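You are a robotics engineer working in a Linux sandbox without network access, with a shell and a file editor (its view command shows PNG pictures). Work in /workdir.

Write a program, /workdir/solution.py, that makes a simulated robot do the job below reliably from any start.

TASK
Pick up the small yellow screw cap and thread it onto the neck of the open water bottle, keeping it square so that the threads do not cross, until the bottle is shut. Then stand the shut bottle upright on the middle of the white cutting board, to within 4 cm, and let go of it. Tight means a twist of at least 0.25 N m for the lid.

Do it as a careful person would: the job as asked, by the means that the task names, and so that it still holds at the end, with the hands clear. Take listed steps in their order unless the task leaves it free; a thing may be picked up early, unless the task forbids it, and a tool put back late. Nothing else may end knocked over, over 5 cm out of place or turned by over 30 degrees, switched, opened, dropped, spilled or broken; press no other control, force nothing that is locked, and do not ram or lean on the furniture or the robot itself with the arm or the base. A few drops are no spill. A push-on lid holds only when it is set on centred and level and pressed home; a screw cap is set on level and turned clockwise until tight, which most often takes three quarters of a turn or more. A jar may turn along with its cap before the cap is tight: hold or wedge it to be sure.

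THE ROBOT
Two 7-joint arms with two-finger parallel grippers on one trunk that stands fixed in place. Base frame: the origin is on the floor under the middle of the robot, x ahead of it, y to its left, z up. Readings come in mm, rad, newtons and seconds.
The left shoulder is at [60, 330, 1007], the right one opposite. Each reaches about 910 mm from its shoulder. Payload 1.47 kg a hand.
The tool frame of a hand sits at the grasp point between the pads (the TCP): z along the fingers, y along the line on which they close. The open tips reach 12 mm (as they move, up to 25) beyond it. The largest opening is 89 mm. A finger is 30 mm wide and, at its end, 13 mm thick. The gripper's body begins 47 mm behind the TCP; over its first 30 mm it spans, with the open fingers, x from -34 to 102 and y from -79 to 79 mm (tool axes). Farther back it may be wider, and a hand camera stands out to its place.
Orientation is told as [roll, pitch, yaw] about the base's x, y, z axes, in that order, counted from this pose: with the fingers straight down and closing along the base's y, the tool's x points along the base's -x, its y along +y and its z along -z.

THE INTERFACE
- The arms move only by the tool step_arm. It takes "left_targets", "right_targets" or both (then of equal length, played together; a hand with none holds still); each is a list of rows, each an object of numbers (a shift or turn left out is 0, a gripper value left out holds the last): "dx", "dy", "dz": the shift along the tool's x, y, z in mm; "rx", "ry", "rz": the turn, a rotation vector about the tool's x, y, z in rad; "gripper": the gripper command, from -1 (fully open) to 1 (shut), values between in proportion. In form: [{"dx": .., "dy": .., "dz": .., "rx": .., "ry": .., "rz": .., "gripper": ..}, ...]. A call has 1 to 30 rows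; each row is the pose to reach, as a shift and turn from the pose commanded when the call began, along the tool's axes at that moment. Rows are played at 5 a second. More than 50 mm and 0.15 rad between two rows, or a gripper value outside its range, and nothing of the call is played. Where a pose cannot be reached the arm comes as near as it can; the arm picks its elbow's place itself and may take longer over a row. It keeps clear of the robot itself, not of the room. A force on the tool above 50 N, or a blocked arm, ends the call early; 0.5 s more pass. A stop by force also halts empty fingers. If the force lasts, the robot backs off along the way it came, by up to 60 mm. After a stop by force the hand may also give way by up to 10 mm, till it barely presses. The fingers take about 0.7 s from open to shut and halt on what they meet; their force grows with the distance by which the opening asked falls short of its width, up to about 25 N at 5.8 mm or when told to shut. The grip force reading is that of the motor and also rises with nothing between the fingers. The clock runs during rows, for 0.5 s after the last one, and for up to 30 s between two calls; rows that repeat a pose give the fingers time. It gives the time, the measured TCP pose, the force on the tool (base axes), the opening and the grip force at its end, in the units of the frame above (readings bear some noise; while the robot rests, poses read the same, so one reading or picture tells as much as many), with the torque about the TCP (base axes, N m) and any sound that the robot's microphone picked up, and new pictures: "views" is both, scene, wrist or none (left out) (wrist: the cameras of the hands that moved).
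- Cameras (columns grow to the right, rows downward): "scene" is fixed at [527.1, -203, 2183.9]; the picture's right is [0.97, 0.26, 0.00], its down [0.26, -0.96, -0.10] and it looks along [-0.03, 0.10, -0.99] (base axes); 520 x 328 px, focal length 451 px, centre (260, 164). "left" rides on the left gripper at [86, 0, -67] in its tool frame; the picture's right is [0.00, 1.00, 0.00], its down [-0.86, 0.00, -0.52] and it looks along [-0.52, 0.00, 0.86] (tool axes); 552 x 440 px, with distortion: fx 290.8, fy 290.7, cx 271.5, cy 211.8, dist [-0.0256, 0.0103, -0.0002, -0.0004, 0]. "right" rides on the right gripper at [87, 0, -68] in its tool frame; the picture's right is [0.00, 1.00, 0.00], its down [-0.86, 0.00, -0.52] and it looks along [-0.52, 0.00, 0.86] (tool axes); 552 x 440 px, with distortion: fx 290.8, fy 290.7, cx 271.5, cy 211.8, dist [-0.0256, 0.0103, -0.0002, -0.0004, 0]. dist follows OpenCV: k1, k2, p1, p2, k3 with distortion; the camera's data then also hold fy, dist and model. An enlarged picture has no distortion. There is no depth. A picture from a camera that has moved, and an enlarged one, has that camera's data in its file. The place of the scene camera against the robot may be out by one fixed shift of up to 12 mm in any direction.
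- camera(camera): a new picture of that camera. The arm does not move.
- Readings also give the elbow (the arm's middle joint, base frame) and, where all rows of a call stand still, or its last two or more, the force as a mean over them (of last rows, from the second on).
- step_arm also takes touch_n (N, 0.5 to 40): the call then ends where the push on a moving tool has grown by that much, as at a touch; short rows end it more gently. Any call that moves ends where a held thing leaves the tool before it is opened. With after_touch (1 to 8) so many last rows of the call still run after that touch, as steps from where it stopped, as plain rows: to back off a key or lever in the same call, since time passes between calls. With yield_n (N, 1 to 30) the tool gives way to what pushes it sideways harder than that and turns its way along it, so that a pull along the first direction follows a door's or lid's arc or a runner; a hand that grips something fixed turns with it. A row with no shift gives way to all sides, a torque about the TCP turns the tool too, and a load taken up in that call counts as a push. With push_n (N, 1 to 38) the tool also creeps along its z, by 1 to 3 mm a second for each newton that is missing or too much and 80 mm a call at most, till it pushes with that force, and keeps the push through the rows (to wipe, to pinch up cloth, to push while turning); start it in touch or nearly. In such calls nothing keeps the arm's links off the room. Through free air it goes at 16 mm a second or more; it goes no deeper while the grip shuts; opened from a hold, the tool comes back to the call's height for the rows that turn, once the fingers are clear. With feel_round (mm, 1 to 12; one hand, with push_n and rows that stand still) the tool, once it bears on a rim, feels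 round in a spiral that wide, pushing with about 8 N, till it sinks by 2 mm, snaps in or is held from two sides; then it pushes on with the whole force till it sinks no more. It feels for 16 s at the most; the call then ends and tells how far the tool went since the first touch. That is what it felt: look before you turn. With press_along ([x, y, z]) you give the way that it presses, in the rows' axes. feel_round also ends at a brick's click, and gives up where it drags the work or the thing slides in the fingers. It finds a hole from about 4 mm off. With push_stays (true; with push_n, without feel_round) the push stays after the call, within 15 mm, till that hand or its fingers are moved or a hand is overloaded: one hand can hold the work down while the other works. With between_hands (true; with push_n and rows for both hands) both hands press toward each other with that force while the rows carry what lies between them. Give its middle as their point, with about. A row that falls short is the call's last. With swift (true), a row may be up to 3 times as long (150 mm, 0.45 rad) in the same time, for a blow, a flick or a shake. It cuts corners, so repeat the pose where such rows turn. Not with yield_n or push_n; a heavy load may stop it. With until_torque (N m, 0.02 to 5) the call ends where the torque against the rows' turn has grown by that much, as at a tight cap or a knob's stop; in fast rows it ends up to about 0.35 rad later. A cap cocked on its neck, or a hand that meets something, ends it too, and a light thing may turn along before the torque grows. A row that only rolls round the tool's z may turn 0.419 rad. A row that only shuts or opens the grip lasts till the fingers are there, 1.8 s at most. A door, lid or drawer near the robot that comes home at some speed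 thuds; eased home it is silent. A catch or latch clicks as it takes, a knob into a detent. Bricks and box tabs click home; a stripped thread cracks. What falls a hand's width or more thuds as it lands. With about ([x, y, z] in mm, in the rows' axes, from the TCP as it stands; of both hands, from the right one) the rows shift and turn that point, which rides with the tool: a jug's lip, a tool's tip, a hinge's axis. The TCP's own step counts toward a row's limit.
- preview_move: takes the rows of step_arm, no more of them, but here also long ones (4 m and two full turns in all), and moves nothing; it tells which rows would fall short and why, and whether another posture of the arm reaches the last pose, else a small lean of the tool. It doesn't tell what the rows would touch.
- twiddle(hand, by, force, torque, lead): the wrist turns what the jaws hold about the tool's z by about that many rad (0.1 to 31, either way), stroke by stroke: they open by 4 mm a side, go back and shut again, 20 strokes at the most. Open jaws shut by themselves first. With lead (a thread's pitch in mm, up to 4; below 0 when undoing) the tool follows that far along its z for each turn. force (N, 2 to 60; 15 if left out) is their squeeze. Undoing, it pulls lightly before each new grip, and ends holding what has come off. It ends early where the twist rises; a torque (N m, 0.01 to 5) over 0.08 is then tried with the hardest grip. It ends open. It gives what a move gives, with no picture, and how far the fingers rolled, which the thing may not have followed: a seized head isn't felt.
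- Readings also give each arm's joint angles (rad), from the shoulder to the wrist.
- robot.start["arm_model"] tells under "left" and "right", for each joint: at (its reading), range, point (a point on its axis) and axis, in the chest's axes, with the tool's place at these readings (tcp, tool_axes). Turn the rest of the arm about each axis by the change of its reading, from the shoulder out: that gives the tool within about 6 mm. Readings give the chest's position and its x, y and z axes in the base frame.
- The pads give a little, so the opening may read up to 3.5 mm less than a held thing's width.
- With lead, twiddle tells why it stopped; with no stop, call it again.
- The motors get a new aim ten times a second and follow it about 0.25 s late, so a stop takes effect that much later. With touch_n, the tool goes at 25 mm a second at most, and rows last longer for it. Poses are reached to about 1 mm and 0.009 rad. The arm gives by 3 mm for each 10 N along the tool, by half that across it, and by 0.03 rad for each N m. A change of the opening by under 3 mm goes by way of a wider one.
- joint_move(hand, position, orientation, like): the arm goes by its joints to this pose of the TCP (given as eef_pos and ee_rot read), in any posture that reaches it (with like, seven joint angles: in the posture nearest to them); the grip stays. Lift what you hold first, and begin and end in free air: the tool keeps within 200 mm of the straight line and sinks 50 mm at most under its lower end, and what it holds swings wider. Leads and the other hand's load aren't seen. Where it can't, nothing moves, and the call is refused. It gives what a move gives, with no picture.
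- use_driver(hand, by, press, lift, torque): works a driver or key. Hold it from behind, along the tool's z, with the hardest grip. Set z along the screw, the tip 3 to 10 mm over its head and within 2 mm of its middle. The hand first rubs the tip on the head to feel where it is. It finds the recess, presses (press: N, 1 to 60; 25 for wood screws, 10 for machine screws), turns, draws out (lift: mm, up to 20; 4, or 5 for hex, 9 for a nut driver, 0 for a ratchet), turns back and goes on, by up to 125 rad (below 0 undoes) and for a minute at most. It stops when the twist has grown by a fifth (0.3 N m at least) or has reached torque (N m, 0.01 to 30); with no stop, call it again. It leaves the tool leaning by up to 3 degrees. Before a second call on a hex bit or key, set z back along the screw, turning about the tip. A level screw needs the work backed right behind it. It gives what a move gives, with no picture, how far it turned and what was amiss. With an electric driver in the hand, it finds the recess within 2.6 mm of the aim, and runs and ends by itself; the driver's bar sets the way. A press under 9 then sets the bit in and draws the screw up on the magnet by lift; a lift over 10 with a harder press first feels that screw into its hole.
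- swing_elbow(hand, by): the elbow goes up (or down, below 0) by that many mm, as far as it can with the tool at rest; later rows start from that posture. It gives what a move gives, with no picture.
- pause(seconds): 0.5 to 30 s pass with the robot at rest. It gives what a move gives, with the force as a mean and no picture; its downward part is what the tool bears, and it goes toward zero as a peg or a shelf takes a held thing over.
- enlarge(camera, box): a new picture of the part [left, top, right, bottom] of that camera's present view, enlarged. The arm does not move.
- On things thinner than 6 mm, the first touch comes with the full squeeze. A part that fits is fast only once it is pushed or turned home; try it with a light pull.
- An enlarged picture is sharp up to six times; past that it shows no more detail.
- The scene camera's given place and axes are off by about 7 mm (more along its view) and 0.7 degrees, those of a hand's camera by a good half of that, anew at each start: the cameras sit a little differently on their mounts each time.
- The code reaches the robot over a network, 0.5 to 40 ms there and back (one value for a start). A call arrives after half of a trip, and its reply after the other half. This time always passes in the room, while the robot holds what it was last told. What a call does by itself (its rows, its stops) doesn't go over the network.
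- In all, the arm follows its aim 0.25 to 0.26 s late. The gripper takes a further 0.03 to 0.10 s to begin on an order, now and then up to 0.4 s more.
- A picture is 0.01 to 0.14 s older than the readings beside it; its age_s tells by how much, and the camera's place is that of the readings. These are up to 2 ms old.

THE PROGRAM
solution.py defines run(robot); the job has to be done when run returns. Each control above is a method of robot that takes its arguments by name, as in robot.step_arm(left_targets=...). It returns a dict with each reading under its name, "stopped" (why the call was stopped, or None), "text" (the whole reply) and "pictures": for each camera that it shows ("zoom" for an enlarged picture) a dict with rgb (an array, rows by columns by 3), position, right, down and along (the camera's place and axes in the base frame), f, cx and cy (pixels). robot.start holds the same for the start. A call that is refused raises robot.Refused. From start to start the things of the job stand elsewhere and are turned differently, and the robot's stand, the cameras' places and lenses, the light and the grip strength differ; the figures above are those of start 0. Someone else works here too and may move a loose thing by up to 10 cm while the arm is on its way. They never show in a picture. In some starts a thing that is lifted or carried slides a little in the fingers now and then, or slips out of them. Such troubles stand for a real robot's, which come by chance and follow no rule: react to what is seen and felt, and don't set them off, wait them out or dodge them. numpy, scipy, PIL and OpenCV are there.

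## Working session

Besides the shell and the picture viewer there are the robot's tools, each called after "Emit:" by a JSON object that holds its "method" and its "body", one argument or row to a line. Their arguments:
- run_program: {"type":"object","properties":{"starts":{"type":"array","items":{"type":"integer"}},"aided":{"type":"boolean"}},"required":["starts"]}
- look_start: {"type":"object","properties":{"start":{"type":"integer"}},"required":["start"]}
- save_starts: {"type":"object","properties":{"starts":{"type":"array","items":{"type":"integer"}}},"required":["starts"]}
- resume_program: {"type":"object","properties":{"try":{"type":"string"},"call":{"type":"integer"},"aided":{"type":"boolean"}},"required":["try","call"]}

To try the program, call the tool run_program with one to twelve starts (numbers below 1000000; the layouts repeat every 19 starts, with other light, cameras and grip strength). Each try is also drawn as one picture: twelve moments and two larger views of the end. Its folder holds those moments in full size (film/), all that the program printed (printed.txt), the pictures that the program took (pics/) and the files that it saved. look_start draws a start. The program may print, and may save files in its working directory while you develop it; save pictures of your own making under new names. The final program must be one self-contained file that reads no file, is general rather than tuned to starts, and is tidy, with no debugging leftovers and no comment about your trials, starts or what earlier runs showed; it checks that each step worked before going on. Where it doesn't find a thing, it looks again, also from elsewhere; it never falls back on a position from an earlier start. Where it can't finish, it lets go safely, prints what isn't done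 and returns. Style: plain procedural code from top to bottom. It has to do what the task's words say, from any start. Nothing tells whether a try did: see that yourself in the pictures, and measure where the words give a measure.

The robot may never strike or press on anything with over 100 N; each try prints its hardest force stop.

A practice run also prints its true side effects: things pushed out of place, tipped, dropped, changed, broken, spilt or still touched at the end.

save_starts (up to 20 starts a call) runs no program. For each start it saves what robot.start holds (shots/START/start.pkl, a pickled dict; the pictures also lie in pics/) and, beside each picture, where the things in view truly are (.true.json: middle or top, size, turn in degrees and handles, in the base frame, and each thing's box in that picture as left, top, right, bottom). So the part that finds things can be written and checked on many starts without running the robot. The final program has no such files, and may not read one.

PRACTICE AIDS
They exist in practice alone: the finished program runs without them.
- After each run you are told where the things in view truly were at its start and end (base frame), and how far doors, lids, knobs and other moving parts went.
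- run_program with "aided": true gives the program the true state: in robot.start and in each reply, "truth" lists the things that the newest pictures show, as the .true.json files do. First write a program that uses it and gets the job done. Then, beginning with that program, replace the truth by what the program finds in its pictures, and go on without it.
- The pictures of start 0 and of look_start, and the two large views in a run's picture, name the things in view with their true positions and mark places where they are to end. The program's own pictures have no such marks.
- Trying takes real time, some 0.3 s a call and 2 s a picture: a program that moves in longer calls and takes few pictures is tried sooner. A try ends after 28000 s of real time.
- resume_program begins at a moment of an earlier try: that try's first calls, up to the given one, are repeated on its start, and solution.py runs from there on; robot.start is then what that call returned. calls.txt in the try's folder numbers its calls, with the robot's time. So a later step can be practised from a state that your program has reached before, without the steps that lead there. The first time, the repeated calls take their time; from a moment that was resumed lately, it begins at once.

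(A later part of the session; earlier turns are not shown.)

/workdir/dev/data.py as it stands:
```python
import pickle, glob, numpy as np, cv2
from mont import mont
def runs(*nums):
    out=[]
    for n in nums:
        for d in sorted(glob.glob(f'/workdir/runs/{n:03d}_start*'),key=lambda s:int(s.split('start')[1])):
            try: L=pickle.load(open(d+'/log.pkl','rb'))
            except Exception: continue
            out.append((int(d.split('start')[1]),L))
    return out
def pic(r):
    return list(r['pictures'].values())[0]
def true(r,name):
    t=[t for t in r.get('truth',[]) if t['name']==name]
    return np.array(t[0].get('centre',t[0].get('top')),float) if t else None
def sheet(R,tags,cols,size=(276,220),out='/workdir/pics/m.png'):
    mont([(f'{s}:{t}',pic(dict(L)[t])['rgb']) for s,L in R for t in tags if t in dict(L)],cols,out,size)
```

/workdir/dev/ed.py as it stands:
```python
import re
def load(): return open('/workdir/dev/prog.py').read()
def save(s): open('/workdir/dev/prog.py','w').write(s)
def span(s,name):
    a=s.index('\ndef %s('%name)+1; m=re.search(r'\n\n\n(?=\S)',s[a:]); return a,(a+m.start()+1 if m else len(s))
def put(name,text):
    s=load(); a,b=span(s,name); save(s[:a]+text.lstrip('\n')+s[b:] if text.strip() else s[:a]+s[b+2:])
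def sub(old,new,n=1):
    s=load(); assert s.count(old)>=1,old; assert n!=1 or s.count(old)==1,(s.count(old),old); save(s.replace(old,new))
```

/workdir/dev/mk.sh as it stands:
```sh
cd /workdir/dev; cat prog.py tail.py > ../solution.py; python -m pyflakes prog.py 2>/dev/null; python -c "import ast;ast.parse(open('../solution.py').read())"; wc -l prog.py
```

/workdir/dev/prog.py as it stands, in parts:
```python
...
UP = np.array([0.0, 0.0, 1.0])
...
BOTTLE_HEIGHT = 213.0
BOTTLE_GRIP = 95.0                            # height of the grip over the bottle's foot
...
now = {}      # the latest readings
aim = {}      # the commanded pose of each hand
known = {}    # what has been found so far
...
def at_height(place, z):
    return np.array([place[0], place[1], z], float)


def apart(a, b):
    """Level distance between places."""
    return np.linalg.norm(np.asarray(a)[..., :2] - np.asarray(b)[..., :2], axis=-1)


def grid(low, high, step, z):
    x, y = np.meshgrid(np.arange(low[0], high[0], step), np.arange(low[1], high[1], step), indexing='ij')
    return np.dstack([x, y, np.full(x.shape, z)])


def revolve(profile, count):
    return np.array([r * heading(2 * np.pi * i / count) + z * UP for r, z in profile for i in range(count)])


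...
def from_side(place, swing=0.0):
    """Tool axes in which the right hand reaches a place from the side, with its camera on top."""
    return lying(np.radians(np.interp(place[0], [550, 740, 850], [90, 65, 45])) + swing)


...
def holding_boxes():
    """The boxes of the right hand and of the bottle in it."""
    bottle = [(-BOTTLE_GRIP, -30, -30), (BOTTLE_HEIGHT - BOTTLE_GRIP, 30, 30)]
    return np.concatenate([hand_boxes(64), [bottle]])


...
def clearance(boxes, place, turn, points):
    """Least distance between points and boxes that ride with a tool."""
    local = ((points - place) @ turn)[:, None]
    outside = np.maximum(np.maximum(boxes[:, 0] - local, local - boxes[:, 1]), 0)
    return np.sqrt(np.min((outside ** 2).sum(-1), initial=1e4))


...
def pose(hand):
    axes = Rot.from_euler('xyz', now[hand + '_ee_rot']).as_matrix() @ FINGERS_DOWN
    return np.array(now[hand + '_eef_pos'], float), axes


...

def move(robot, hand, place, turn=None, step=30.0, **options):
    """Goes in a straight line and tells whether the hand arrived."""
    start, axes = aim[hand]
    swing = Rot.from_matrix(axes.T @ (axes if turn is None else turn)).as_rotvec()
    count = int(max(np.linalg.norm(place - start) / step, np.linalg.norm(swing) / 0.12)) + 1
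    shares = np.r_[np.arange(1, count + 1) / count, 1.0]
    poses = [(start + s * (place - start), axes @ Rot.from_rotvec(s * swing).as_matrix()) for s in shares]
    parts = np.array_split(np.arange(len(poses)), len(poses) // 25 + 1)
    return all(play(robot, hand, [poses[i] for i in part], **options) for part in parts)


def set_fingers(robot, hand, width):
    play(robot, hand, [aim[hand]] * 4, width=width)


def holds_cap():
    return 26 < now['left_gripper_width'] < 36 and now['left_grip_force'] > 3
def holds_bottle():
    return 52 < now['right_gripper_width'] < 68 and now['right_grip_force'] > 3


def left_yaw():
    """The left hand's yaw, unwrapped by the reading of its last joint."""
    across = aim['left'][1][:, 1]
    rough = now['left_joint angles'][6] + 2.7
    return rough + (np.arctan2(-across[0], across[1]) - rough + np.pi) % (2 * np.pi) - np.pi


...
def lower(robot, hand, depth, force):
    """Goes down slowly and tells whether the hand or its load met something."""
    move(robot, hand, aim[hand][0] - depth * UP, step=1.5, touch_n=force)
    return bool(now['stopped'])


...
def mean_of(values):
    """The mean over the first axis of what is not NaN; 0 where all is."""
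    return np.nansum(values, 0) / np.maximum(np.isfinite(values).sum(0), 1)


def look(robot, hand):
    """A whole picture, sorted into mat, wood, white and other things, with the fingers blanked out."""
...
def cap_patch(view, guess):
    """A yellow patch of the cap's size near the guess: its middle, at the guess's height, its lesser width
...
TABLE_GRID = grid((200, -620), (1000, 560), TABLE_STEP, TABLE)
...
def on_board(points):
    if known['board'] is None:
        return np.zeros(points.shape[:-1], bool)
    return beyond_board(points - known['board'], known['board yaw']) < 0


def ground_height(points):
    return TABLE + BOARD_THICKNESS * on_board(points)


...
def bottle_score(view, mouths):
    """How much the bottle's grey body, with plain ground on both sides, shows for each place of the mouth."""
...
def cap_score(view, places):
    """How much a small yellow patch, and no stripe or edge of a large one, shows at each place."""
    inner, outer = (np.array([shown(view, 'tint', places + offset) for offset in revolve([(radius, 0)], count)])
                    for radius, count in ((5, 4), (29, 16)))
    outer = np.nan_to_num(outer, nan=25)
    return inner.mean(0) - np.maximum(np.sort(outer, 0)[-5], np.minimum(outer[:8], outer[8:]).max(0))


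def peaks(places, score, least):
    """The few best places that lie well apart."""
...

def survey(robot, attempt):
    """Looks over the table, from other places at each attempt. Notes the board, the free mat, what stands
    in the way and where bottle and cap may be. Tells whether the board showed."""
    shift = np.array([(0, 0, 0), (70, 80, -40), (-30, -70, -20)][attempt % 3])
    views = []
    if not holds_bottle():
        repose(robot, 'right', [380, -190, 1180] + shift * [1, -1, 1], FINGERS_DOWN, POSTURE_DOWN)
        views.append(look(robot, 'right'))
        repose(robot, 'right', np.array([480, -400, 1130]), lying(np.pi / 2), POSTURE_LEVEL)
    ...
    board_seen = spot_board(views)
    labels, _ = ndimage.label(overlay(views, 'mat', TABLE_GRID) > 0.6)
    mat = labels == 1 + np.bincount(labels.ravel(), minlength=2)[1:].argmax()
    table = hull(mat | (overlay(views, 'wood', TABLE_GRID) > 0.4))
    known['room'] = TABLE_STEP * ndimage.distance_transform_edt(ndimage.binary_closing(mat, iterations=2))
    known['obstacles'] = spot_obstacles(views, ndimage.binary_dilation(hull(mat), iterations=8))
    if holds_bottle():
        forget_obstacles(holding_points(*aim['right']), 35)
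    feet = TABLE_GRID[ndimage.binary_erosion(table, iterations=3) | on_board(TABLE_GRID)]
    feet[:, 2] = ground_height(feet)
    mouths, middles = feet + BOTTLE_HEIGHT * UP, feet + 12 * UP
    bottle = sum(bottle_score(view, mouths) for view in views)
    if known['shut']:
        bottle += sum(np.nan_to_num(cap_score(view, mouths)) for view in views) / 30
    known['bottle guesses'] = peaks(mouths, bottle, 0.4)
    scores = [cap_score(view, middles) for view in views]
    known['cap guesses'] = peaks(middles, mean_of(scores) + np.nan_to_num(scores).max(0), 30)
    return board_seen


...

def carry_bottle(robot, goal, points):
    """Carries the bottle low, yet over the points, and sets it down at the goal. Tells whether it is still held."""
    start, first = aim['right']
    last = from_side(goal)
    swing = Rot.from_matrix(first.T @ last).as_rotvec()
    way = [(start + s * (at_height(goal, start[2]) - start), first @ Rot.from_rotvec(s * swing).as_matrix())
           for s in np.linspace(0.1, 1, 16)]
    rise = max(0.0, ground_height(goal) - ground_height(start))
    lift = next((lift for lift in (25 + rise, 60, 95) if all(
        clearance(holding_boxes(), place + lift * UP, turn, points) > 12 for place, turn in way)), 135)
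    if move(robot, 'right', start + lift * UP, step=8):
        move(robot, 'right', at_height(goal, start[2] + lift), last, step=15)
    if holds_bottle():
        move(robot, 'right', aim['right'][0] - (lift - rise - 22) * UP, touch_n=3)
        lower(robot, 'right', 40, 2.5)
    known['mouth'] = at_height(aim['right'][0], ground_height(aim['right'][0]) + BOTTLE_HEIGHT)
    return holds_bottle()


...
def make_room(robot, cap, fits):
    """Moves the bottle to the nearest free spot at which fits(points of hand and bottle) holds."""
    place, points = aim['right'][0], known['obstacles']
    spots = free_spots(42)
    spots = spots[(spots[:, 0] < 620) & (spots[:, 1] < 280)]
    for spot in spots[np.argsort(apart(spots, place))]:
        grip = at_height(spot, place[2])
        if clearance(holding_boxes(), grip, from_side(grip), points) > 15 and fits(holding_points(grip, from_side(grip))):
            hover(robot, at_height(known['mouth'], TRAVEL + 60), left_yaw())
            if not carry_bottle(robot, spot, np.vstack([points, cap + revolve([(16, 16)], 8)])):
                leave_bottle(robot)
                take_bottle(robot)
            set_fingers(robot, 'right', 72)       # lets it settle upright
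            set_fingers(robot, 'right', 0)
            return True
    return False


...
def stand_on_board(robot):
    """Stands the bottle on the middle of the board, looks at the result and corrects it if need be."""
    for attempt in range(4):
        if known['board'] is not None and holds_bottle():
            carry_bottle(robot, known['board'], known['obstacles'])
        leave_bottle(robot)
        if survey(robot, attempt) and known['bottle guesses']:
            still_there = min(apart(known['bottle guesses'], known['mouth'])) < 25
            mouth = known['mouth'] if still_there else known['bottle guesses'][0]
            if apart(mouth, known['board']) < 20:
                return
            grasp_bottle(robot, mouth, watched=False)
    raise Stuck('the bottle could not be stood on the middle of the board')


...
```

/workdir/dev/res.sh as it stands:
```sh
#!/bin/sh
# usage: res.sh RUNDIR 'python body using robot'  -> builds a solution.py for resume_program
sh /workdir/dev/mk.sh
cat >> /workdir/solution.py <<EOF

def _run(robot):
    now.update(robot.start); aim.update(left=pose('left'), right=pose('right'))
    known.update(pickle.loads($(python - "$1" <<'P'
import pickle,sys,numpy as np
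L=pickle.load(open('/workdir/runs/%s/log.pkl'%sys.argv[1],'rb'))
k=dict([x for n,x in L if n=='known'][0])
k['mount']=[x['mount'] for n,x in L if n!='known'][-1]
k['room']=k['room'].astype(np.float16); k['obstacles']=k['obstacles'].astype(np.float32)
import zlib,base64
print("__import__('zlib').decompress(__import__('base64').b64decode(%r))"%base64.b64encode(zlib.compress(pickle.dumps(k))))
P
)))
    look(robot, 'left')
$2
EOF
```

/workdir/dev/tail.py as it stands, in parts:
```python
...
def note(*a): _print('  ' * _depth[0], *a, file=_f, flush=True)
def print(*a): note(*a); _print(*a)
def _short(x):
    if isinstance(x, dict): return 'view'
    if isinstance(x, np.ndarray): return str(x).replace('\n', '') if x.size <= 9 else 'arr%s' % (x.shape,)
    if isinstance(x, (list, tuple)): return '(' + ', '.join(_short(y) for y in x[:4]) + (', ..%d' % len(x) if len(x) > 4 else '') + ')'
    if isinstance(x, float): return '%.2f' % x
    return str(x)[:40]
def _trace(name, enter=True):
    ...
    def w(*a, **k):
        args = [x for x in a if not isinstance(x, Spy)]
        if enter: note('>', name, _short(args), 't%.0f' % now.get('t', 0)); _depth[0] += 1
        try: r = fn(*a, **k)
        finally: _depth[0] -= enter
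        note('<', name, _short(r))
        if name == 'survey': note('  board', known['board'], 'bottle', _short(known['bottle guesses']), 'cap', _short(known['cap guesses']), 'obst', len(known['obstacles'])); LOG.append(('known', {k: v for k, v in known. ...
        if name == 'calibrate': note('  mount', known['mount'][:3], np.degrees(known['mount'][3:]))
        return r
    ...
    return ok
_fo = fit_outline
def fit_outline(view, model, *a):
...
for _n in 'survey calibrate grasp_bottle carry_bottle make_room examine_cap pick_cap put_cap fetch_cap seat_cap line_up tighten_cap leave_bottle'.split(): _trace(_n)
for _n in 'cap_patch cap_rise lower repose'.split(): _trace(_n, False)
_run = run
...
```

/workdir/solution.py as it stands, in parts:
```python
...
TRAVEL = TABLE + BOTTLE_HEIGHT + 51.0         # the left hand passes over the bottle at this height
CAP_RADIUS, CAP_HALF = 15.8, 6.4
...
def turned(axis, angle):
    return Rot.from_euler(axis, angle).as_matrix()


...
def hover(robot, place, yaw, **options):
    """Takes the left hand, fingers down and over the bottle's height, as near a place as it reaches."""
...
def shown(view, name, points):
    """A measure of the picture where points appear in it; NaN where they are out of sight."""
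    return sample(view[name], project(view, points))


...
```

```bash
cd /workdir/dev; python - <<'E'
from ed import *
put('move','''
def move(robot, hand, place, turn=None, step=30.0, **options):
    """Goes in a straight line and tells whether the hand arrived."""
    start, axes = aim[hand]
    swing = Rot.from_matrix(axes.T @ (axes if turn is None else turn)).as_rotvec()
    count = int(max(np.linalg.norm(place - start) / step, np.linalg.norm(swing) / 0.12)) + 1
    shares = np.r_[np.arange(1, count + 1) / count, 1.0]
    poses = [(start + s * (place - start), axes @ Rot.from_rotvec(s * swing).as_matrix()) for s in shares]
    for part in np.array_split(np.arange(len(poses)), len(poses) // 25 + 1):
        arrived = play(robot, hand, [poses[i] for i in part], **options)
        if not arrived and not now['stopped'] and max(np.divide(way_to(hand, *poses[part[-1]]), (15, 0.1))) < 1:
            arrived = play(robot, hand, [poses[part[-1]]] * 3, **options)       # the arm was still on its way
        if not arrived:
            return False
    return True
''')
put('play','''
def way_to(hand, place, turn):
    """The distance and the angle between a hand and a pose."""
    reached, axes = pose(hand)
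    return np.linalg.norm(place - reached), Rot.from_matrix(axes.T @ turn).magnitude()


def play(robot, hand, poses, width=None, **options):
    """Plays poses as one call and tells whether the hand arrived at the last."""
    start, axes = aim[hand]
    rows = []
    for place, turn in poses:
        numbers = np.r_[axes.T @ (place - start), Rot.from_matrix(axes.T @ turn).as_rotvec()]
        rows.append(dict(zip(('dx', 'dy', 'dz', 'rx', 'ry', 'rz'), map(float, numbers))))
        if width is not None:
            rows[-1]['gripper'] = float(np.clip(1 - 2 * width / 89, -1, 1))
    now.update(robot.step_arm(**{hand + '_targets': rows}, **options))
    (place, turn), (reached, axes) = poses[-1], pose(hand)
    slant = Rot.from_matrix(turn.T @ axes).as_rotvec()
    arrived = not now['stopped'] and np.linalg.norm(reached - place) < 4 and np.linalg.norm(slant) < 0.04
    trust = 0.3 if arrived else 1.0
    aim[hand] = place + trust * (reached - place), turn @ Rot.from_rotvec(trust * slant).as_matrix()
    return arrived
''')
E
grep -n "SHORT" ../runs/0{19,20}_*/dbg.txt | cut -c1-200; cat o4.py | head -40
```

```text
../runs/019_start0/dbg.txt:89:     #80 SHORT right [596.96  56.73 836.  ] [597.8  55.5 947.3] q [ 0.69  0.38 -0.09  2.16  3.06  0.97 -3.06]
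../runs/019_start0/dbg.txt:91:       #83 SHORT right [ 519.19   -6.97 1150.  ] [519.   -7.6 986.9] q [ 1.11  0.01 -0.53  2.52  3.03  0.97 -3.07]
../runs/019_start0/dbg.txt:95:     #85 SHORT right [440.77 -69.89 986.73] [519.   -7.6 986.7] q [ 1.11  0.01 -0.53  2.52  3.03  0.97 -3.07]
../runs/019_start0/dbg.txt:96:     #86 SHORT right [ 519.    -7.6 1150. ] [519.   -7.6 986.6] q [ 1.11  0.01 -0.53  2.52  3.03  0.97 -3.07]
../runs/019_start10/dbg.txt:65:     #58 SHORT left [ 390.  -90. 1150.] [ 388.8  -84.1 1149.2] q [ 0.81  0.24  0.11  1.21 -0.03  1.69 -1.93]
../runs/019_start10/dbg.txt:66:     #59 SHORT left [ 388.8  -84.1 1120. ] [ 388.6  -84.1 1138.5] q [ 0.81  0.23  0.11  1.26 -0.02  1.65 -1.93]
../runs/019_start17/dbg.txt:62:     #62 SHORT left [ 390.  -90. 1150.] [ 384.   -24.4 1153.9] q [ 0.95  0.06 -0.13  1.44  0.    1.65 -2.02]
../runs/019_start17/dbg.txt:63:     #63 SHORT left [ 384.   -24.4 1120. ] [ 384.   -23.9 1154.1] q [ 0.95  0.05 -0.13  1.44  0.    1.65 -2.02]
../runs/020_start11/dbg.txt:20:     #23 SHORT right [481.27  -6.61 946.02] [482.9  -5.1 949.4] q [ 0.16  0.34  0.04  2.26  1.74  1.46 -2.6 ]
../runs/020_start12/dbg.txt:20:     #22 SHORT right [ 508.72   74.15 1060.  ] [ 512.1   73.3 1062.6] q [ 0.26  0.23  0.13  2.06  1.81  1.26 -2.33]
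from data import *
import prog as M, t4
from prog import *
np.set_printoptions(precision=1,suppress=True,linewidth=200)
fo=M.fit_outline; SH=[]
def spy(*a):
    r=fo(*a); SH.append(round(float(r[2]),2)); return r
M.fit_outline=spy
for s,L in runs(15,16):
    D=dict(L)
    if 'zover' not in D: continue
    mount=t4.calib(D)[0]; r=D['zover']; now.update(r['readings']); v=view_of(pic(r),mount); SH.clear()
    b=true(r,'water bottle'); h=fit_held_cap(v); m=fit_neck(v,at_height(b,954),8)[0]
    print(s,SH,h[0]-true(r,'lid'),None if m is None else m-b-[0,0,106.5], [ (t,np.nanmedian(shown(view_of(pic(D[t]),mount), 'tint', at_height(b,954) + revolve([(4, 6), (8, 6)], 12))).round(),np.nanmedian(shown(view_of(pic(D[t]),mount), 'chroma', at_height(b,954) + revolve([(4, 6), (8, 6)], 12))).round(2)) for t in ('zloose','zring5') if t in D])
```

```bash
cd /workdir; sh dev/res.sh 020_start11 "    for i in range(3):
        now.update(robot.step_arm(right_targets=[dict(dx=0.0)]*3)); note(pose('right')[0], now['right_joint angles'], now['right_ee_rot'])
    for i in range(3):
        now.update(robot.step_arm(right_targets=[dict(dx=-5.0)]*3)); note(pose('right')[0], now['right_joint angles'], now['right_ee_rot'])
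"; sed -n 19,24p runs/020_start11/calls.txt
```

```text
916 prog.py
19 35.3 s enlarge
20 39.9 s step_arm
21 39.9 s enlarge
22 43.8 s step_arm
23 45.4 s step_arm
24 46.7 s step_arm
```

Emit:
{"method": "resume_program", "body": {
  "try": "020_start11",
  "call": 23
}}

```text
start 11: the program ran to its end; ended at 52 s after 7 calls; force stops 0; side effects: none; picture: runs/022_start11/film.png
truly, at the start (base frame, mm): water bottle middle [481.0, 163.0, 848.0], turned 102.0 degrees; board top [506.0, -214.0, 751.0], turned 2.0 degrees; plastic board middle [506.0, -214.0, 745.0], turned 2.0 degrees
truly, at the end (base frame, mm): water bottle middle [481.0, 163.0, 848.0], turned 102.0 degrees; board top [506.0, -214.0, 751.0], turned 2.0 degrees; plastic board middle [506.0, -214.0, 745.0], turned 2.0 degrees; lid middle [650.0, 150.0, 748.0], turned 180.0 degrees; peel crumb middle [642.0, 272.0, 743.0], turned 160.0 degrees; tool rest middle [791.0, 21.0, 761.0], turned -179.0 degrees; part-peeled melon middle [784.0, 205.0, 794.0], turned 157.0 degrees; lead sleeve middle [645.0, 433.0, 745.0], turned -177.0 degrees; data lead plug middle [706.0, 395.0, 745.0], turned -179.0 degrees; red lead middle [685.0, 430.0, 745.0]; power lead plug middle [723.0, 418.0, 745.0], turned 157.0 degrees
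```

```bash
cd /workdir; cut -c1-300 runs/022_start11/dbg.txt
```

```text
 [482.1  -4.8 949. ] [0.159, 0.339, 0.045, 2.258, 1.74, 1.457, -2.608] [-3.061, 1.568, 1.649]
 [482.1  -4.9 948.9] [0.159, 0.339, 0.045, 2.258, 1.74, 1.457, -2.608] [-3.026, 1.568, 1.684]
 [482.1  -4.9 948.9] [0.159, 0.339, 0.045, 2.258, 1.74, 1.457, -2.608] [-3.04, 1.567, 1.668]
 [482.7  -5.5 943.5] [0.157, 0.354, 0.044, 2.253, 1.738, 1.459, -2.618] [-3.026, 1.567, 1.682]
 [482.5  -5.5 937.5] [0.157, 0.37, 0.044, 2.251, 1.74, 1.461, -2.63] [-2.995, 1.567, 1.714]
 [483.3  -5.2 931.9] [0.157, 0.386, 0.044, 2.246, 1.74, 1.463, -2.642] [-3.049, 1.567, 1.66]
 end t 52.2
```

```bash
cd /workdir/dev; python - <<'E'
from ed import *
put('way_to','')
put('move','''
def move(robot, hand, place, turn=None, step=30.0, **options):
    """Goes in a straight line and tells whether the hand arrived."""
    start, axes = aim[hand]
    swing = Rot.from_matrix(axes.T @ (axes if turn is None else turn)).as_rotvec()
    count = int(max(np.linalg.norm(place - start) / step, np.linalg.norm(swing) / 0.12)) + 1
    shares = np.r_[np.arange(1, count + 1) / count, 1.0]
    poses = [(start + s * (place - start), axes @ Rot.from_rotvec(s * swing).as_matrix()) for s in shares]
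    parts = np.array_split(np.arange(len(poses)), len(poses) // 25 + 1)
    return all(play(robot, hand, [poses[i] for i in part], **options) for part in parts)
''')
sub("np.linalg.norm(reached - place) < 4 and np.linalg.norm(slant) < 0.04","np.linalg.norm(reached - place) < 8 and np.linalg.norm(slant) < 0.06")
sub('''def left_yaw():''','''def bears_bottle():
    return holds_bottle() and now['right_ft_force'][2] < -2.5


def left_yaw():''')
put('carry_bottle','''
def carrying_height(goal, points):
    """The least lift with which the held bottle passes over the points on its way to the goal."""
    start, first = aim['right']
    swing = Rot.from_matrix(first.T @ from_side(goal)).as_rotvec()
    way = [(start + s * (at_height(goal, start[2]) - start), first @ Rot.from_rotvec(s * swing).as_matrix())
           for s in np.linspace(0.1, 1, 16)]
    rise = max(0.0, ground_height(goal) - ground_height(start))
    return next((lift for lift in (25 + rise, 60, 95) if all(
        clearance(holding_boxes(), place + lift * UP, turn, points) > 12 for place, turn in way)), 135)


def carry_bottle(robot, goal, points):
    """Carries the bottle to the goal and stands it there. Tells whether it is still held.
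    Wherever it is felt to have slid down in the fingers, it is stood down and gripped anew."""
    for _ in range(6):
        start, lift = aim['right'][0], carrying_height(goal, points)
        if move(robot, 'right', start + lift * UP, step=8) and bears_bottle():
            move(robot, 'right', at_height(goal, start[2] + lift), from_side(goal), touch_n=3)
        place = aim['right'][0]
        there = apart(place, goal) < 8
        if holds_bottle() and (there or np.ptp(ground_height(place + revolve([(42, 0)], 12))) == 0):
            if bears_bottle():
                lower(robot, 'right', lift + 20, 2.5)
            set_fingers(robot, 'right', 76)       # lets it settle upright
            move(robot, 'right', at_height(place, ground_height(place) + BOTTLE_GRIP), step=8, touch_n=6)
            set_fingers(robot, 'right', 0)
        if there or not holds_bottle():
            break
    known['mouth'] = at_height(place, ground_height(place) + BOTTLE_HEIGHT)
    return holds_bottle()
''')
sub('''            set_fingers(robot, 'right', 72)       # lets it settle upright
            set_fingers(robot, 'right', 0)
            return True
    return False''','''            return''')
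E
cat > rs.py <<'E'
"""replays survey() on logged pictures"""
import pickle,sys,glob,numpy as np,prog as M
np.set_printoptions(precision=1,suppress=True,linewidth=200)
def surveys(path):
    L=pickle.load(open(path,'rb')); cur=[]
    for n,x in L:
        if n=='known': yield cur,x; cur=[]
        elif n.startswith('camera') and 'survey' in x['by']: cur.append(x)
class Fake:
    def __init__(s,shots): s.shots=list(shots)
    def camera(s,camera):
        x=s.shots.pop(0); M.now.update(x['readings']); return x
def replay(shots,k):
    M.known.clear(); M.known.update(mount=shots[0]['mount'],board=None,shut=k['shut']); M.now.update(shots[0]['readings'])
    M.aim.update(left=M.pose('left'),right=M.pose('right'))
    M.repose=M.hover=lambda *a,**k:None
    return M.survey(Fake(shots),0)
def tr(shots,name):
    for x in shots:
        for t in x['truth']:
            if t['name']==name: return np.array(t.get('centre',t.get('top')),float)
E
cat > s1.py <<'E'
from rs import *
import cv2
from scipy import ndimage
for f in sorted(glob.glob('../runs/0[12][09]_*/log.pkl')):
    for shots,k in surveys(f):
        if not k['shut']: continue
        M.known.update(mount=shots[0]['mount'],board=k['board'],**{'board yaw':k['board yaw']})
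        fk=Fake(shots); V=[M.look(fk,list(x['pictures'])[0]) for x in shots]
        lid=tr(shots,'lid')
        g=M.grid((300,-500),(900,400),4,0.); g[...,2]=M.ground_height(g)+213
        S=np.array([M.cap_score(v,g.reshape(-1,3)).reshape(g.shape[:2]) for v in V])
        i=np.unravel_index(M.apart(g,lid).argmin(),g.shape[:2])
        sc=ndimage.gaussian_filter(M.mean_of(S)+np.nan_to_num(S).max(0),1.5)
        P=M.peaks(g.reshape(-1,3),sc.ravel(),5)
        print(f[8:-8],lid,S[:,i[0],i[1]],[( (p-lid)[:2].round(0).tolist(),int(sc.ravel()[M.apart(g.reshape(-1,3),p).argmin()])) for p in P[:3]])
E
python s1.py
```

```text
019_start0 [ 740. -216.  961.] [32.1  nan  nan  nan] [([-440.0, -132.0], 75), ([4.0, -4.0], 59), ([-236.0, -136.0], 58)]
019_start0 [ 740. -216.  961.] [32.6  nan  nan  nan] [([-204.0, -180.0], 80), ([8.0, 0.0], 64), ([-140.0, 396.0], 41)]
019_start18 [ 627. -201.  962.] [38.4  nan  7.2  nan] [([-135.0, -135.0], 68), ([-215.0, -19.0], 61), ([-3.0, 5.0], 58)]
019_start18 [ 627. -201.  962.] [41.2  nan  nan  nan] [([-103.0, -183.0], 104), ([-7.0, 1.0], 73), ([-271.0, -187.0], 52)]
019_start18 [ 627. -201.  962.] [32.2  nan  nan  nan] [([-231.0, -63.0], 68), ([-139.0, -75.0], 56), ([-7.0, 1.0], 55)]
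019_start18 [ 627. -201.  962.] [39.5  nan  nan  nan] [([-135.0, -135.0], 69), ([-215.0, -19.0], 61), ([-3.0, 5.0], 61)]
019_start3 [ 628. -250.  962.] [29.3  nan 58.6  nan] [([0.0, -6.0], 90), ([-136.0, -102.0], 76), ([-320.0, -166.0], 39)]
019_start4 [ 721. -166.  961.] [34.1  nan  nan  nan] [([-225.0, -170.0], 81), ([7.0, 6.0], 74), ([-201.0, -62.0], 57)]
019_start4 [ 721. -166.  961.] [37.5  nan 12.   nan] [([-189.0, -218.0], 111), ([7.0, 6.0], 67), ([-365.0, -218.0], 65)]
020_start1 [ 680. -245.  961.] [30.8  nan 52.1  nan] [([-8.0, -3.0], 88), ([-188.0, -91.0], 81), ([-276.0, 17.0], 62)]
020_start10 [ 556. -227.  961.] [ 33.2   nan -18.8   nan] [([-68.0, -109.0], 90), ([-12.0, -5.0], 56), ([-248.0, -189.0], 48)]
020_start11 [ 503. -207.  961.] [40.1  nan  7.6  nan] [([-203.0, -125.0], 106), ([-3.0, -121.0], 85), ([-7.0, 7.0], 77)]
020_start12 [ 631. -199.  962.] [39.5  nan 26.9  nan] [([-135.0, -137.0], 79), ([-3.0, 3.0], 66), ([-215.0, -29.0], 66)]
020_start13 [ 628. -254.  962.] [30.6  nan 29.8  nan] [([-4.0, 2.0], 61), ([-136.0, -98.0], 56), ([-324.0, -158.0], 20)]
020_start17 [ 705. -200.  961.] [29.7  nan  nan  nan] [([-209.0, -136.0], 91), ([-181.0, -16.0], 69), ([15.0, 4.0], 68)]
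020_start18 [ 628. -201.  962.] [38.4  nan  nan  nan] [([-136.0, -139.0], 81), ([-212.0, -19.0], 60), ([-4.0, 5.0], 60)]
020_start5 [ 693. -251.  961.] [34.3  nan 19.1  nan] [([-201.0, -105.0], 78), ([-9.0, 3.0], 61), ([-393.0, -169.0], 59)]
020_start6 [ 517. -322.  961.] [30. nan nan nan] [([-201.0, -34.0], 112), ([-13.0, -6.0], 73), ([-25.0, -50.0], 64)]
020_start6 [ 508. -312.  961.] [35.7  nan  nan  nan] [([12.0, -84.0], 116), ([-8.0, -8.0], 85), ([-156.0, -88.0], 69)]
020_start6 [ 508. -312.  961.] [ nan  nan 21.7  nan] [([-204.0, 20.0], 74), ([-12.0, 16.0], 64), ([176.0, 448.0], 48)]
020_start6 [ 508. -312.  961.] [9.2 nan nan nan] [([-188.0, -44.0], 111), ([-12.0, -8.0], 72), ([-16.0, -60.0], 71)]
020_start7 [ 709. -170.  961.] [34. nan nan nan] [([-409.0, -158.0], 111), ([-181.0, -34.0], 80), ([11.0, -2.0], 75)]
020_start8 [ 668. -167.  961.] [44. nan nan nan] [([-368.0, -157.0], 88), ([-164.0, -161.0], 79), ([-140.0, -41.0], 76)]
020_start9 [ 628. -208.  962.] [38.3  nan  8.3  nan] [([-140.0, -132.0], 91), ([-4.0, -4.0], 57), ([-328.0, -204.0], 57)]
```

```bash
cd /workdir/dev; cat > s2.py <<'E'
from rs import *
from PIL import Image
rows=[]
for r in sys.argv[1].split(','):
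    S=[s for s,k in surveys('../runs/%s/log.pkl'%r)]; shots=S[int(sys.argv[2])]
    rows.append(np.hstack([np.array(Image.fromarray(list(x['pictures'].values())[0]['rgb']).resize((380,303))) for x in shots]+[np.zeros((303,380,3),np.uint8)]*(4-len(shots))))
Image.fromarray(np.vstack(rows)).save('../pics/m.png')
E
python s2.py 020_start11,020_start7,020_start6 1
```

```text
(no output)
```

View /workdir/pics/m.png

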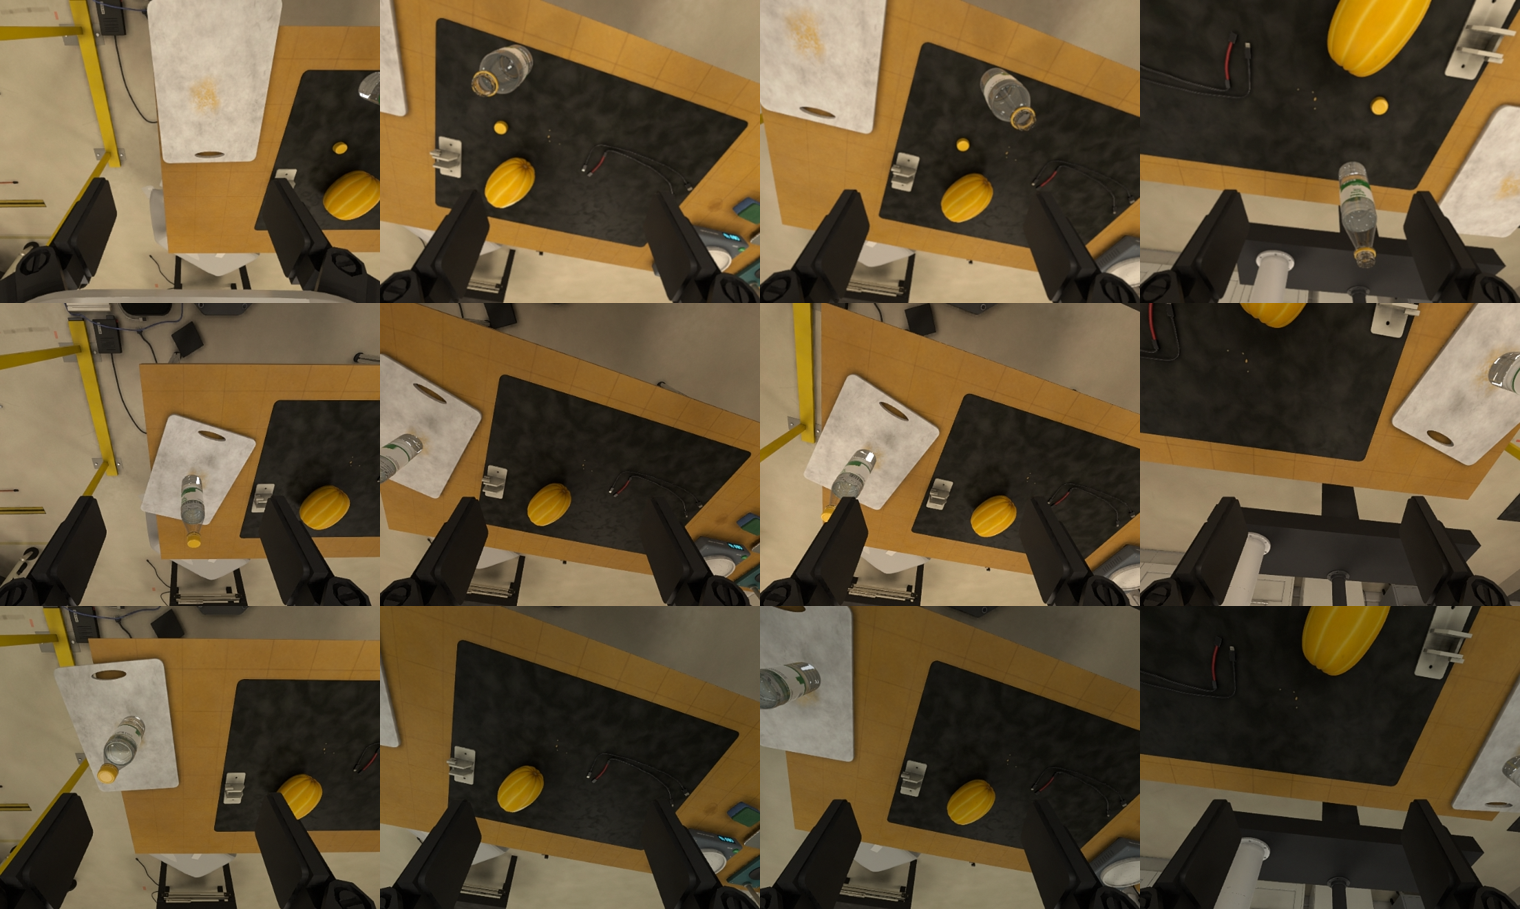

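```bash
cd /workdir/dev; cat > s1.py <<'E'
from rs import *
for f in sorted(glob.glob('../runs/0[12][09]_*/log.pkl')):
    for shots,k in surveys(f):
        if not k['shut']: continue
        M.known.update(mount=shots[0]['mount'],board=k['board'],**{'board yaw':k['board yaw']})
        fk=Fake(shots); V=[M.look(fk,list(x['pictures'])[0]) for x in shots]
        lid=tr(shots,'lid')
        out=[]
        for j,g in enumerate([k['mouth']]+k['bottle guesses']):
            for i,v in enumerate(V):
                p=M.cap_patch(v,g)
                if p is not None: out.append((j,i,(p[0]-lid)[:2].round(0).tolist(),round(float(p[1]))))
        print(f[8:-8],lid,(k['board']-tr(shots,'board'))[:2],out)
E
python s1.py
```

```text
019_start0 [ 740. -216.  961.] [-1.  1.] [(0, 0, [-3.0, -3.0], 29), (4, 0, [-3.0, -3.0], 29)]
019_start0 [ 740. -216.  961.] [-1. -3.] [(1, 0, [-3.0, -3.0], 30)]
019_start18 [ 627. -201.  962.] [-6.  0.] [(0, 0, [-8.0, 2.0], 31), (0, 2, [-12.0, 2.0], 28), (2, 0, [-8.0, 2.0], 30), (2, 2, [-12.0, 2.0], 27)]
019_start18 [ 627. -201.  962.] [-6.  4.] [(2, 0, [-10.0, 1.0], 32)]
019_start18 [ 627. -201.  962.] [-6.  0.] [(2, 2, [-282.0, -60.0], 21), (4, 0, [-9.0, 2.0], 30)]
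019_start18 [ 627. -201.  962.] [-6.  0.] [(2, 0, [-10.0, 2.0], 31), (2, 2, [-13.0, 1.0], 25), (4, 2, [-89.0, -52.0], 14)]
019_start3 [ 628. -250.  962.] [-2. -2.] [(0, 0, [-10.0, 2.0], 30), (0, 2, [-5.0, -2.0], 31), (1, 0, [-9.0, 2.0], 30), (1, 2, [-5.0, -2.0], 32)]
019_start4 [ 721. -166.  961.] [-4.  1.] [(0, 0, [-4.0, 5.0], 33)]
019_start4 [ 721. -166.  961.] [-4.  1.] [(1, 0, [-5.0, 3.0], 33), (1, 2, [-15.0, 9.0], 26)]
020_start1 [ 680. -245.  961.] [-2. -1.] [(0, 0, [2.0, -1.0], 35), (0, 2, [-12.0, 3.0], 31), (1, 2, [-12.0, 2.0], 31)]
020_start10 [ 556. -227.  961.] [1. 1.] [(0, 0, [-6.0, -5.0], 31), (0, 2, [-4.0, 2.0], 32), (1, 0, [-6.0, -5.0], 31), (1, 2, [-4.0, 3.0], 31), (3, 0, [-11.0, -4.0], 28), (3, 2, [-10.0, 4.0], 19)]
020_start11 [ 503. -207.  961.] [-2.  6.] [(0, 0, [-10.0, 5.0], 31), (1, 0, [-10.0, 5.0], 30), (3, 0, [-9.0, 5.0], 32)]
020_start12 [ 631. -199.  962.] [2. 4.] [(0, 0, [-5.0, 4.0], 31), (0, 2, [-6.0, 5.0], 35), (1, 0, [-5.0, 4.0], 31), (1, 2, [-6.0, 5.0], 34)]
020_start13 [ 628. -254.  962.] [ 2. -2.] [(0, 0, [0.0, -5.0], 32), (0, 2, [-4.0, 1.0], 33), (1, 0, [0.0, -5.0], 31), (1, 2, [-4.0, 1.0], 33)]
020_start17 [ 705. -200.  961.] [-1.  7.] [(0, 0, [4.0, 6.0], 34), (3, 0, [4.0, 6.0], 34)]
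020_start18 [ 628. -201.  962.] [-2.  4.] [(0, 0, [-8.0, 2.0], 30), (0, 2, [-12.0, 2.0], 25), (2, 0, [-8.0, 2.0], 30), (2, 2, [-12.0, 2.0], 25), (3, 2, [-89.0, -51.0], 14)]
020_start5 [ 693. -251.  961.] [-1.  3.] [(0, 0, [-3.0, -4.0], 31), (0, 2, [-12.0, 6.0], 29), (1, 0, [-3.0, -4.0], 30), (1, 2, [-12.0, 6.0], 28)]
020_start6 [ 517. -322.  961.] [-2.  1.] [(3, 0, [-11.0, -9.0], 29)]
020_start6 [ 508. -312.  961.] [-6. -7.] [(0, 0, [-6.0, -17.0], 16), (2, 0, [-8.0, -9.0], 33)]
020_start6 [ 508. -312.  961.] [-2.  1.] [(1, 0, [-16.0, -24.0], 20)]
020_start6 [ 508. -312.  961.] [-2.  1.] [(2, 0, [-8.0, -10.0], 32)]
020_start7 [ 709. -170.  961.] [3. 0.] [(0, 0, [2.0, -4.0], 32), (2, 0, [2.0, -4.0], 33)]
020_start8 [ 668. -167.  961.] [-4.  3.] [(0, 0, [-11.0, 1.0], 32), (2, 0, [-11.0, 1.0], 32)]
020_start9 [ 628. -208.  962.] [-2.  0.] [(0, 0, [-6.0, -5.0], 32), (0, 2, [-7.0, 2.0], 34), (1, 0, [-6.0, -5.0], 32), (1, 2, [-7.0, 2.0], 34), (4, 2, [-90.0, -44.0], 14)]
```

```bash
cd /workdir/dev; python - <<'E'
from ed import *
sub('''    feet = TABLE_GRID[ndimage.binary_erosion(table, iterations=3) | on_board(TABLE_GRID)]
    feet[:, 2] = ground_height(feet)
    mouths, middles = feet + BOTTLE_HEIGHT * UP, feet + 12 * UP
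    bottle = sum(bottle_score(view, mouths) for view in views)
    if known['shut']:
        bottle += sum(np.nan_to_num(cap_score(view, mouths)) for view in views) / 30
    known['bottle guesses'] = peaks(mouths, bottle, 0.4)
    scores = [cap_score(view, middles) for view in views]
    known['cap guesses'] = peaks(middles, mean_of(scores) + np.nan_to_num(scores).max(0), 30)
    return board_seen
''','''    feet = TABLE_GRID[ndimage.binary_erosion(table, iterations=3) | on_board(TABLE_GRID)]
    feet[:, 2] = ground_height(feet)
    known['bottle guesses'] = spot_bottle(views, feet + BOTTLE_HEIGHT * UP)
    known['cap guesses'] = spot_cap(views, feet + 12 * UP)
    return board_seen
''')
sub('''def survey(robot, attempt):''','''def spot_bottle(views, mouths):
    """The likeliest places of the bottle's mouth. Once it is shut, only those at which its cap shows."""
    score = sum(bottle_score(view, mouths) for view in views)
    if not known['shut']:
        return peaks(mouths, score, 0.4)
    score += sum(np.nan_to_num(cap_score(view, mouths)) for view in views) / 30
    patches = [cap_patch(view, mouth - 8 * UP) for mouth in [known['mouth'], *peaks(mouths, score, 0.4)]
               for view in views]
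    return [middle + 8 * UP for middle, narrow, _ in filter(None, patches) if narrow > 27]


def spot_cap(views, middles):
    """The likeliest places of the loose cap."""
    scores = [cap_score(view, middles) for view in views]
    return peaks(middles, mean_of(scores) + np.nan_to_num(scores).max(0), 30)


def survey(robot, attempt):''')
sub('''            still_there = min(apart(known['bottle guesses'], known['mouth'])) < 25
            mouth = known['mouth'] if still_there else known['bottle guesses'][0]
''','''            seen = known['bottle guesses'][0]
            mouth = known['mouth'] if apart(seen, known['mouth']) < 18 else seen
''')
E
sed -i 's/g in enumerate(\[k\[.mouth.\]\]+k\[.bottle guesses.\]):/g in enumerate([k["mouth"]]+k["bottle guesses"]):\n            g=g-8*M.UP/' s1.py; python s1.py | cut -c1-150
python - <<'E'
s=open('/workdir/dev/tail.py').read()
s=s.replace("for _n in 'cap_patch cap_rise lower repose'.split()","for _n in 'cap_patch cap_rise lower carrying_height'.split()")
s=s.replace("        note('<', name, _short(r))\n","        if name != 'cap_patch' or not known['shut']: note('<', name, _short(r))\n")
s=s.replace("_fo = fit_outline","_bb = bears_bottle\ndef bears_bottle():\n    note('  bears', now['right_ft_force'], now['right_gripper_width']); return _bb()\n_fo = fit_outline")
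open('/workdir/dev/tail.py','w').write(s)
E
cd /workdir; sh dev/res.sh 020_start6 "    known['shut'] = True; known['mouth'] = np.array([452,220,954.]); forget_obstacles(np.array([542,179,0.]), 62)
    stand_on_board(robot)
"
```

```text
019_start0 [ 740. -216.  961.] [-1.  1.] [(0, 0, [10.0, -3.0], 30), (4, 0, [9.0, -3.0], 30)]
019_start0 [ 740. -216.  961.] [-1. -3.] [(1, 0, [10.0, -2.0], 31)]
019_start18 [ 627. -201.  962.] [-6.  0.] [(0, 0, [1.0, 1.0], 31), (0, 2, [-3.0, -3.0], 28), (2, 0, [1.0, 1.0], 30), (2, 2, [-4.0, -3.0], 27)]
019_start18 [ 627. -201.  962.] [-6.  4.] [(2, 0, [-2.0, 3.0], 33)]
019_start18 [ 627. -201.  962.] [-6.  0.] [(2, 2, [-282.0, -65.0], 21), (4, 0, [2.0, -0.0], 30)]
019_start18 [ 627. -201.  962.] [-6.  0.] [(2, 0, [-1.0, 2.0], 31), (2, 2, [-4.0, -3.0], 26), (4, 2, [-83.0, -58.0], 14)]
019_start3 [ 628. -250.  962.] [-2. -2.] [(0, 0, [-0.0, 1.0], 31), (0, 2, [3.0, -8.0], 32), (1, 0, [-0.0, 1.0], 31), (1, 2, [3.0, -8.0], 32)]
019_start4 [ 721. -166.  961.] [-4.  1.] [(0, 0, [8.0, 5.0], 34)]
019_start4 [ 721. -166.  961.] [-4.  1.] [(1, 0, [6.0, 7.0], 33), (1, 2, [-5.0, 3.0], 26)]
020_start1 [ 680. -245.  961.] [-2. -1.] [(0, 0, [13.0, -3.0], 35), (0, 2, [-2.0, -3.0], 31), (1, 2, [-2.0, -3.0], 31)]
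020_start10 [ 556. -227.  961.] [1. 1.] [(0, 0, [1.0, -6.0], 32), (0, 2, [2.0, -3.0], 32), (1, 0, [1.0, -6.0], 31), (1, 2, [2.0, -3.0], 32), (3, 0, [-
020_start11 [ 503. -207.  961.] [-2.  6.] [(0, 0, [-4.0, 5.0], 32), (1, 0, [-4.0, 5.0], 31), (3, 0, [-4.0, 5.0], 33)]
020_start12 [ 631. -199.  962.] [2. 4.] [(0, 0, [5.0, 4.0], 31), (0, 2, [3.0, 1.0], 35), (1, 0, [4.0, 4.0], 31), (1, 2, [3.0, 0.0], 35)]
020_start13 [ 628. -254.  962.] [ 2. -2.] [(0, 0, [10.0, -7.0], 32), (0, 2, [5.0, -5.0], 33), (1, 0, [10.0, -7.0], 32), (1, 2, [5.0, -5.0], 33)]
020_start17 [ 705. -200.  961.] [-1.  7.] [(0, 0, [15.0, 6.0], 34), (3, 0, [15.0, 6.0], 34)]
020_start18 [ 628. -201.  962.] [-2.  4.] [(0, 0, [1.0, 2.0], 30), (0, 2, [-4.0, -3.0], 26), (2, 0, [1.0, 2.0], 30), (2, 2, [-4.0, -3.0], 25)]
020_start5 [ 693. -251.  961.] [-1.  3.] [(0, 0, [8.0, -6.0], 31), (0, 2, [-2.0, -0.0], 29), (1, 0, [8.0, -6.0], 31), (1, 2, [-2.0, -0.0], 28)]
020_start6 [ 517. -322.  961.] [-2.  1.] [(3, 0, [-5.0, -13.0], 29)]
020_start6 [ 508. -312.  961.] [-6. -7.] [(0, 0, [-1.0, -18.0], 18), (2, 0, [-3.0, -11.0], 34)]
020_start6 [ 508. -312.  961.] [-2.  1.] [(1, 0, [-12.0, -27.0], 20)]
020_start6 [ 508. -312.  961.] [-2.  1.] [(2, 0, [-2.0, -14.0], 33)]
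020_start7 [ 709. -170.  961.] [3. 0.] [(0, 0, [14.0, -4.0], 32), (2, 0, [14.0, -4.0], 33)]
020_start8 [ 668. -167.  961.] [-4.  3.] [(0, 0, [-1.0, 2.0], 33), (2, 0, [-1.0, 2.0], 33)]
020_start9 [ 628. -208.  962.] [-2.  0.] [(0, 0, [3.0, -5.0], 33), (0, 2, [1.0, -3.0], 35), (1, 0, [3.0, -5.0], 33), (1, 2, [1.0, -3.0], 34), (4, 2, [
931 prog.py
```

Emit:
{"method": "resume_program", "body": {
  "try": "020_start6",
  "call": 66,
  "aided": true
}}

```text
start 6: the program ran to its end; ended at 225 s after 25 calls; force stops 0; side effects: none; picture: runs/023_start6/film.png
truly, at the start (base frame, mm): water bottle middle [542.0, 179.0, 848.0], turned 8.0 degrees; board top [539.0, -265.0, 751.0], turned -175.0 degrees
truly, at the end (base frame, mm): water bottle middle [533.0, -266.0, 857.0], turned 16.0 degrees; board top [539.0, -265.0, 751.0], turned -175.0 degrees; lid middle [533.0, -266.0, 961.0], turned -88.0 degrees; part-peeled melon middle [734.0, 155.0, 794.0], turned 157.0 degrees; data lead plug middle [656.0, 345.0, 745.0], turned -179.0 degrees; power lead plug middle [673.0, 368.0, 745.0], turned 157.0 degrees; red lead middle [635.0, 380.0, 745.0]; tool rest middle [741.0, -28.0, 761.0], turned -179.0 degrees; lead sleeve middle [595.0, 383.0, 745.0], turned -177.0 degrees; plastic board middle [539.0, -265.0, 745.0], turned -175.0 degrees
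```

```bash
cd /workdir; cut -c1-200 runs/023_start6/dbg.txt
```

```text
   [true] water bottle [453. 221. 849.] tilt 0
   [true] board [ 539. -265.  751.] tilt None
   [true] lid [453. 221. 952.] tilt 0
   [true] part-peeled melon [734. 155. 794.] tilt 2
   [true] tool rest [741. -28. 761.] tilt 0
 > carry_bottle ([ 532. -272.  751.], arr(1756, 3)) t167
   < carrying_height 35.00
     bears [-0.7, -0.6, -4.5] 58.9
     [true] water bottle [454. 212. 849.] tilt 0
     [true] lid [454. 212. 952.] tilt 0
     #3 step_arm right [453.7, 211.2, 872.9] w 58.9 F [-0.3, -1.0, -0.7] stopped in row 1 (right hand): the force on the tool changed by as much as was asked; the  []
     bears [-0.3, -1.0, -0.7] 58.9
   < carrying_height 35.00
     [true] water bottle [453. 213. 882.] tilt 1
     [true] lid [454. 214. 985.] tilt 1
     bears [0.3, -0.3, -3.6] 58.8
     [true] water bottle [ 534. -274.  866.] tilt 4
     [true] lid [ 534. -281.  969.] tilt 4
     bears [0.1, -0.2, -4.4] 58.8
     [true] water bottle [ 534. -274.  859.] tilt 4
     [true] lid [ 533. -281.  962.] tilt 4
     #9 step_arm right [533.7, -272.1, 863.4] w 58.8 F [-0.1, -0.4, -4.1] stopped in row 7 (right hand): the force on the tool changed by as much as was asked; the  []
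   < lower True
     [true] water bottle [ 534. -267.  857.] tilt 0
     [true] lid [ 534. -267.  961.] tilt 0
 < carry_bottle True
 > leave_bottle () t204
 < leave_bottle None
 > survey (0) t210
 < survey True
   board [ 536. -264.  751.] bottle ([ 532.59 -278.5   964.  ], [ 532.65 -278.52  964.  ]) cap ([760. 244. 753.]) obst 1551
 end t 224.9
```

```bash
cd /workdir/dev; python - <<'E'
from ed import *
sub("mouth - 8 * UP","mouth - 4 * UP"); sub("middle + 8 * UP","middle + 4 * UP"); sub("[2] < -2.5","[2] < -2.1")
E
cat > mode_flip.py <<'E'

_ce = closed_end; _lies = [2]
def closed_end(view, place, turn):
    facing = turn[:, 2] * np.sign(turn[:, 2] @ (view['eye'] - place))
    face = place + CAP_HALF * facing + revolve([(r, 0) for r in range(4, 13)], 24) @ turn.T
    dark, light = np.nanpercentile(shown(view, 'bright', face), [10, 90])
    r = _ce(view, place, turn); note('  closed_end ratio %.2f' % (dark / light), r, 'lie' if _lies[0] > 0 else '', [t for t in now.get('truth', []) if t['name'] == 'lid'] and {k: v for k, v in [t for t in now['truth'] if t['name'] == 'lid'][0].items() if k in ('tilt', 'turn', 'axis', 'up')}); _lies[0] -= 1
    return -r if _lies[0] >= 0 else r
E
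cat > mode_drop.py <<'E'

_sc = seat_cap; _drops = [2]
def seat_cap(robot, yaw):
    if _drops[0] > 0:
        _drops[0] -= 1
        rng = np.random.default_rng(int(now['t'] * 100)); s = rng.uniform(0, 1)
        hover(robot, aim['left'][0] + s * (at_height(known['mouth'], TRAVEL) - aim['left'][0]), left_yaw() + s * (yaw - left_yaw()))
        move(robot, 'left', aim['left'][0], aim['left'][1] @ turned('y', rng.uniform(-0.5, 0.5)))
        note('TEST DROP', s); set_fingers(robot, 'left', 50); set_fingers(robot, 'left', 0)
    return _sc(robot, yaw)
E
sh mk.sh; cat mode_flip.py >> ../solution.py
```

```text
931 prog.py
```

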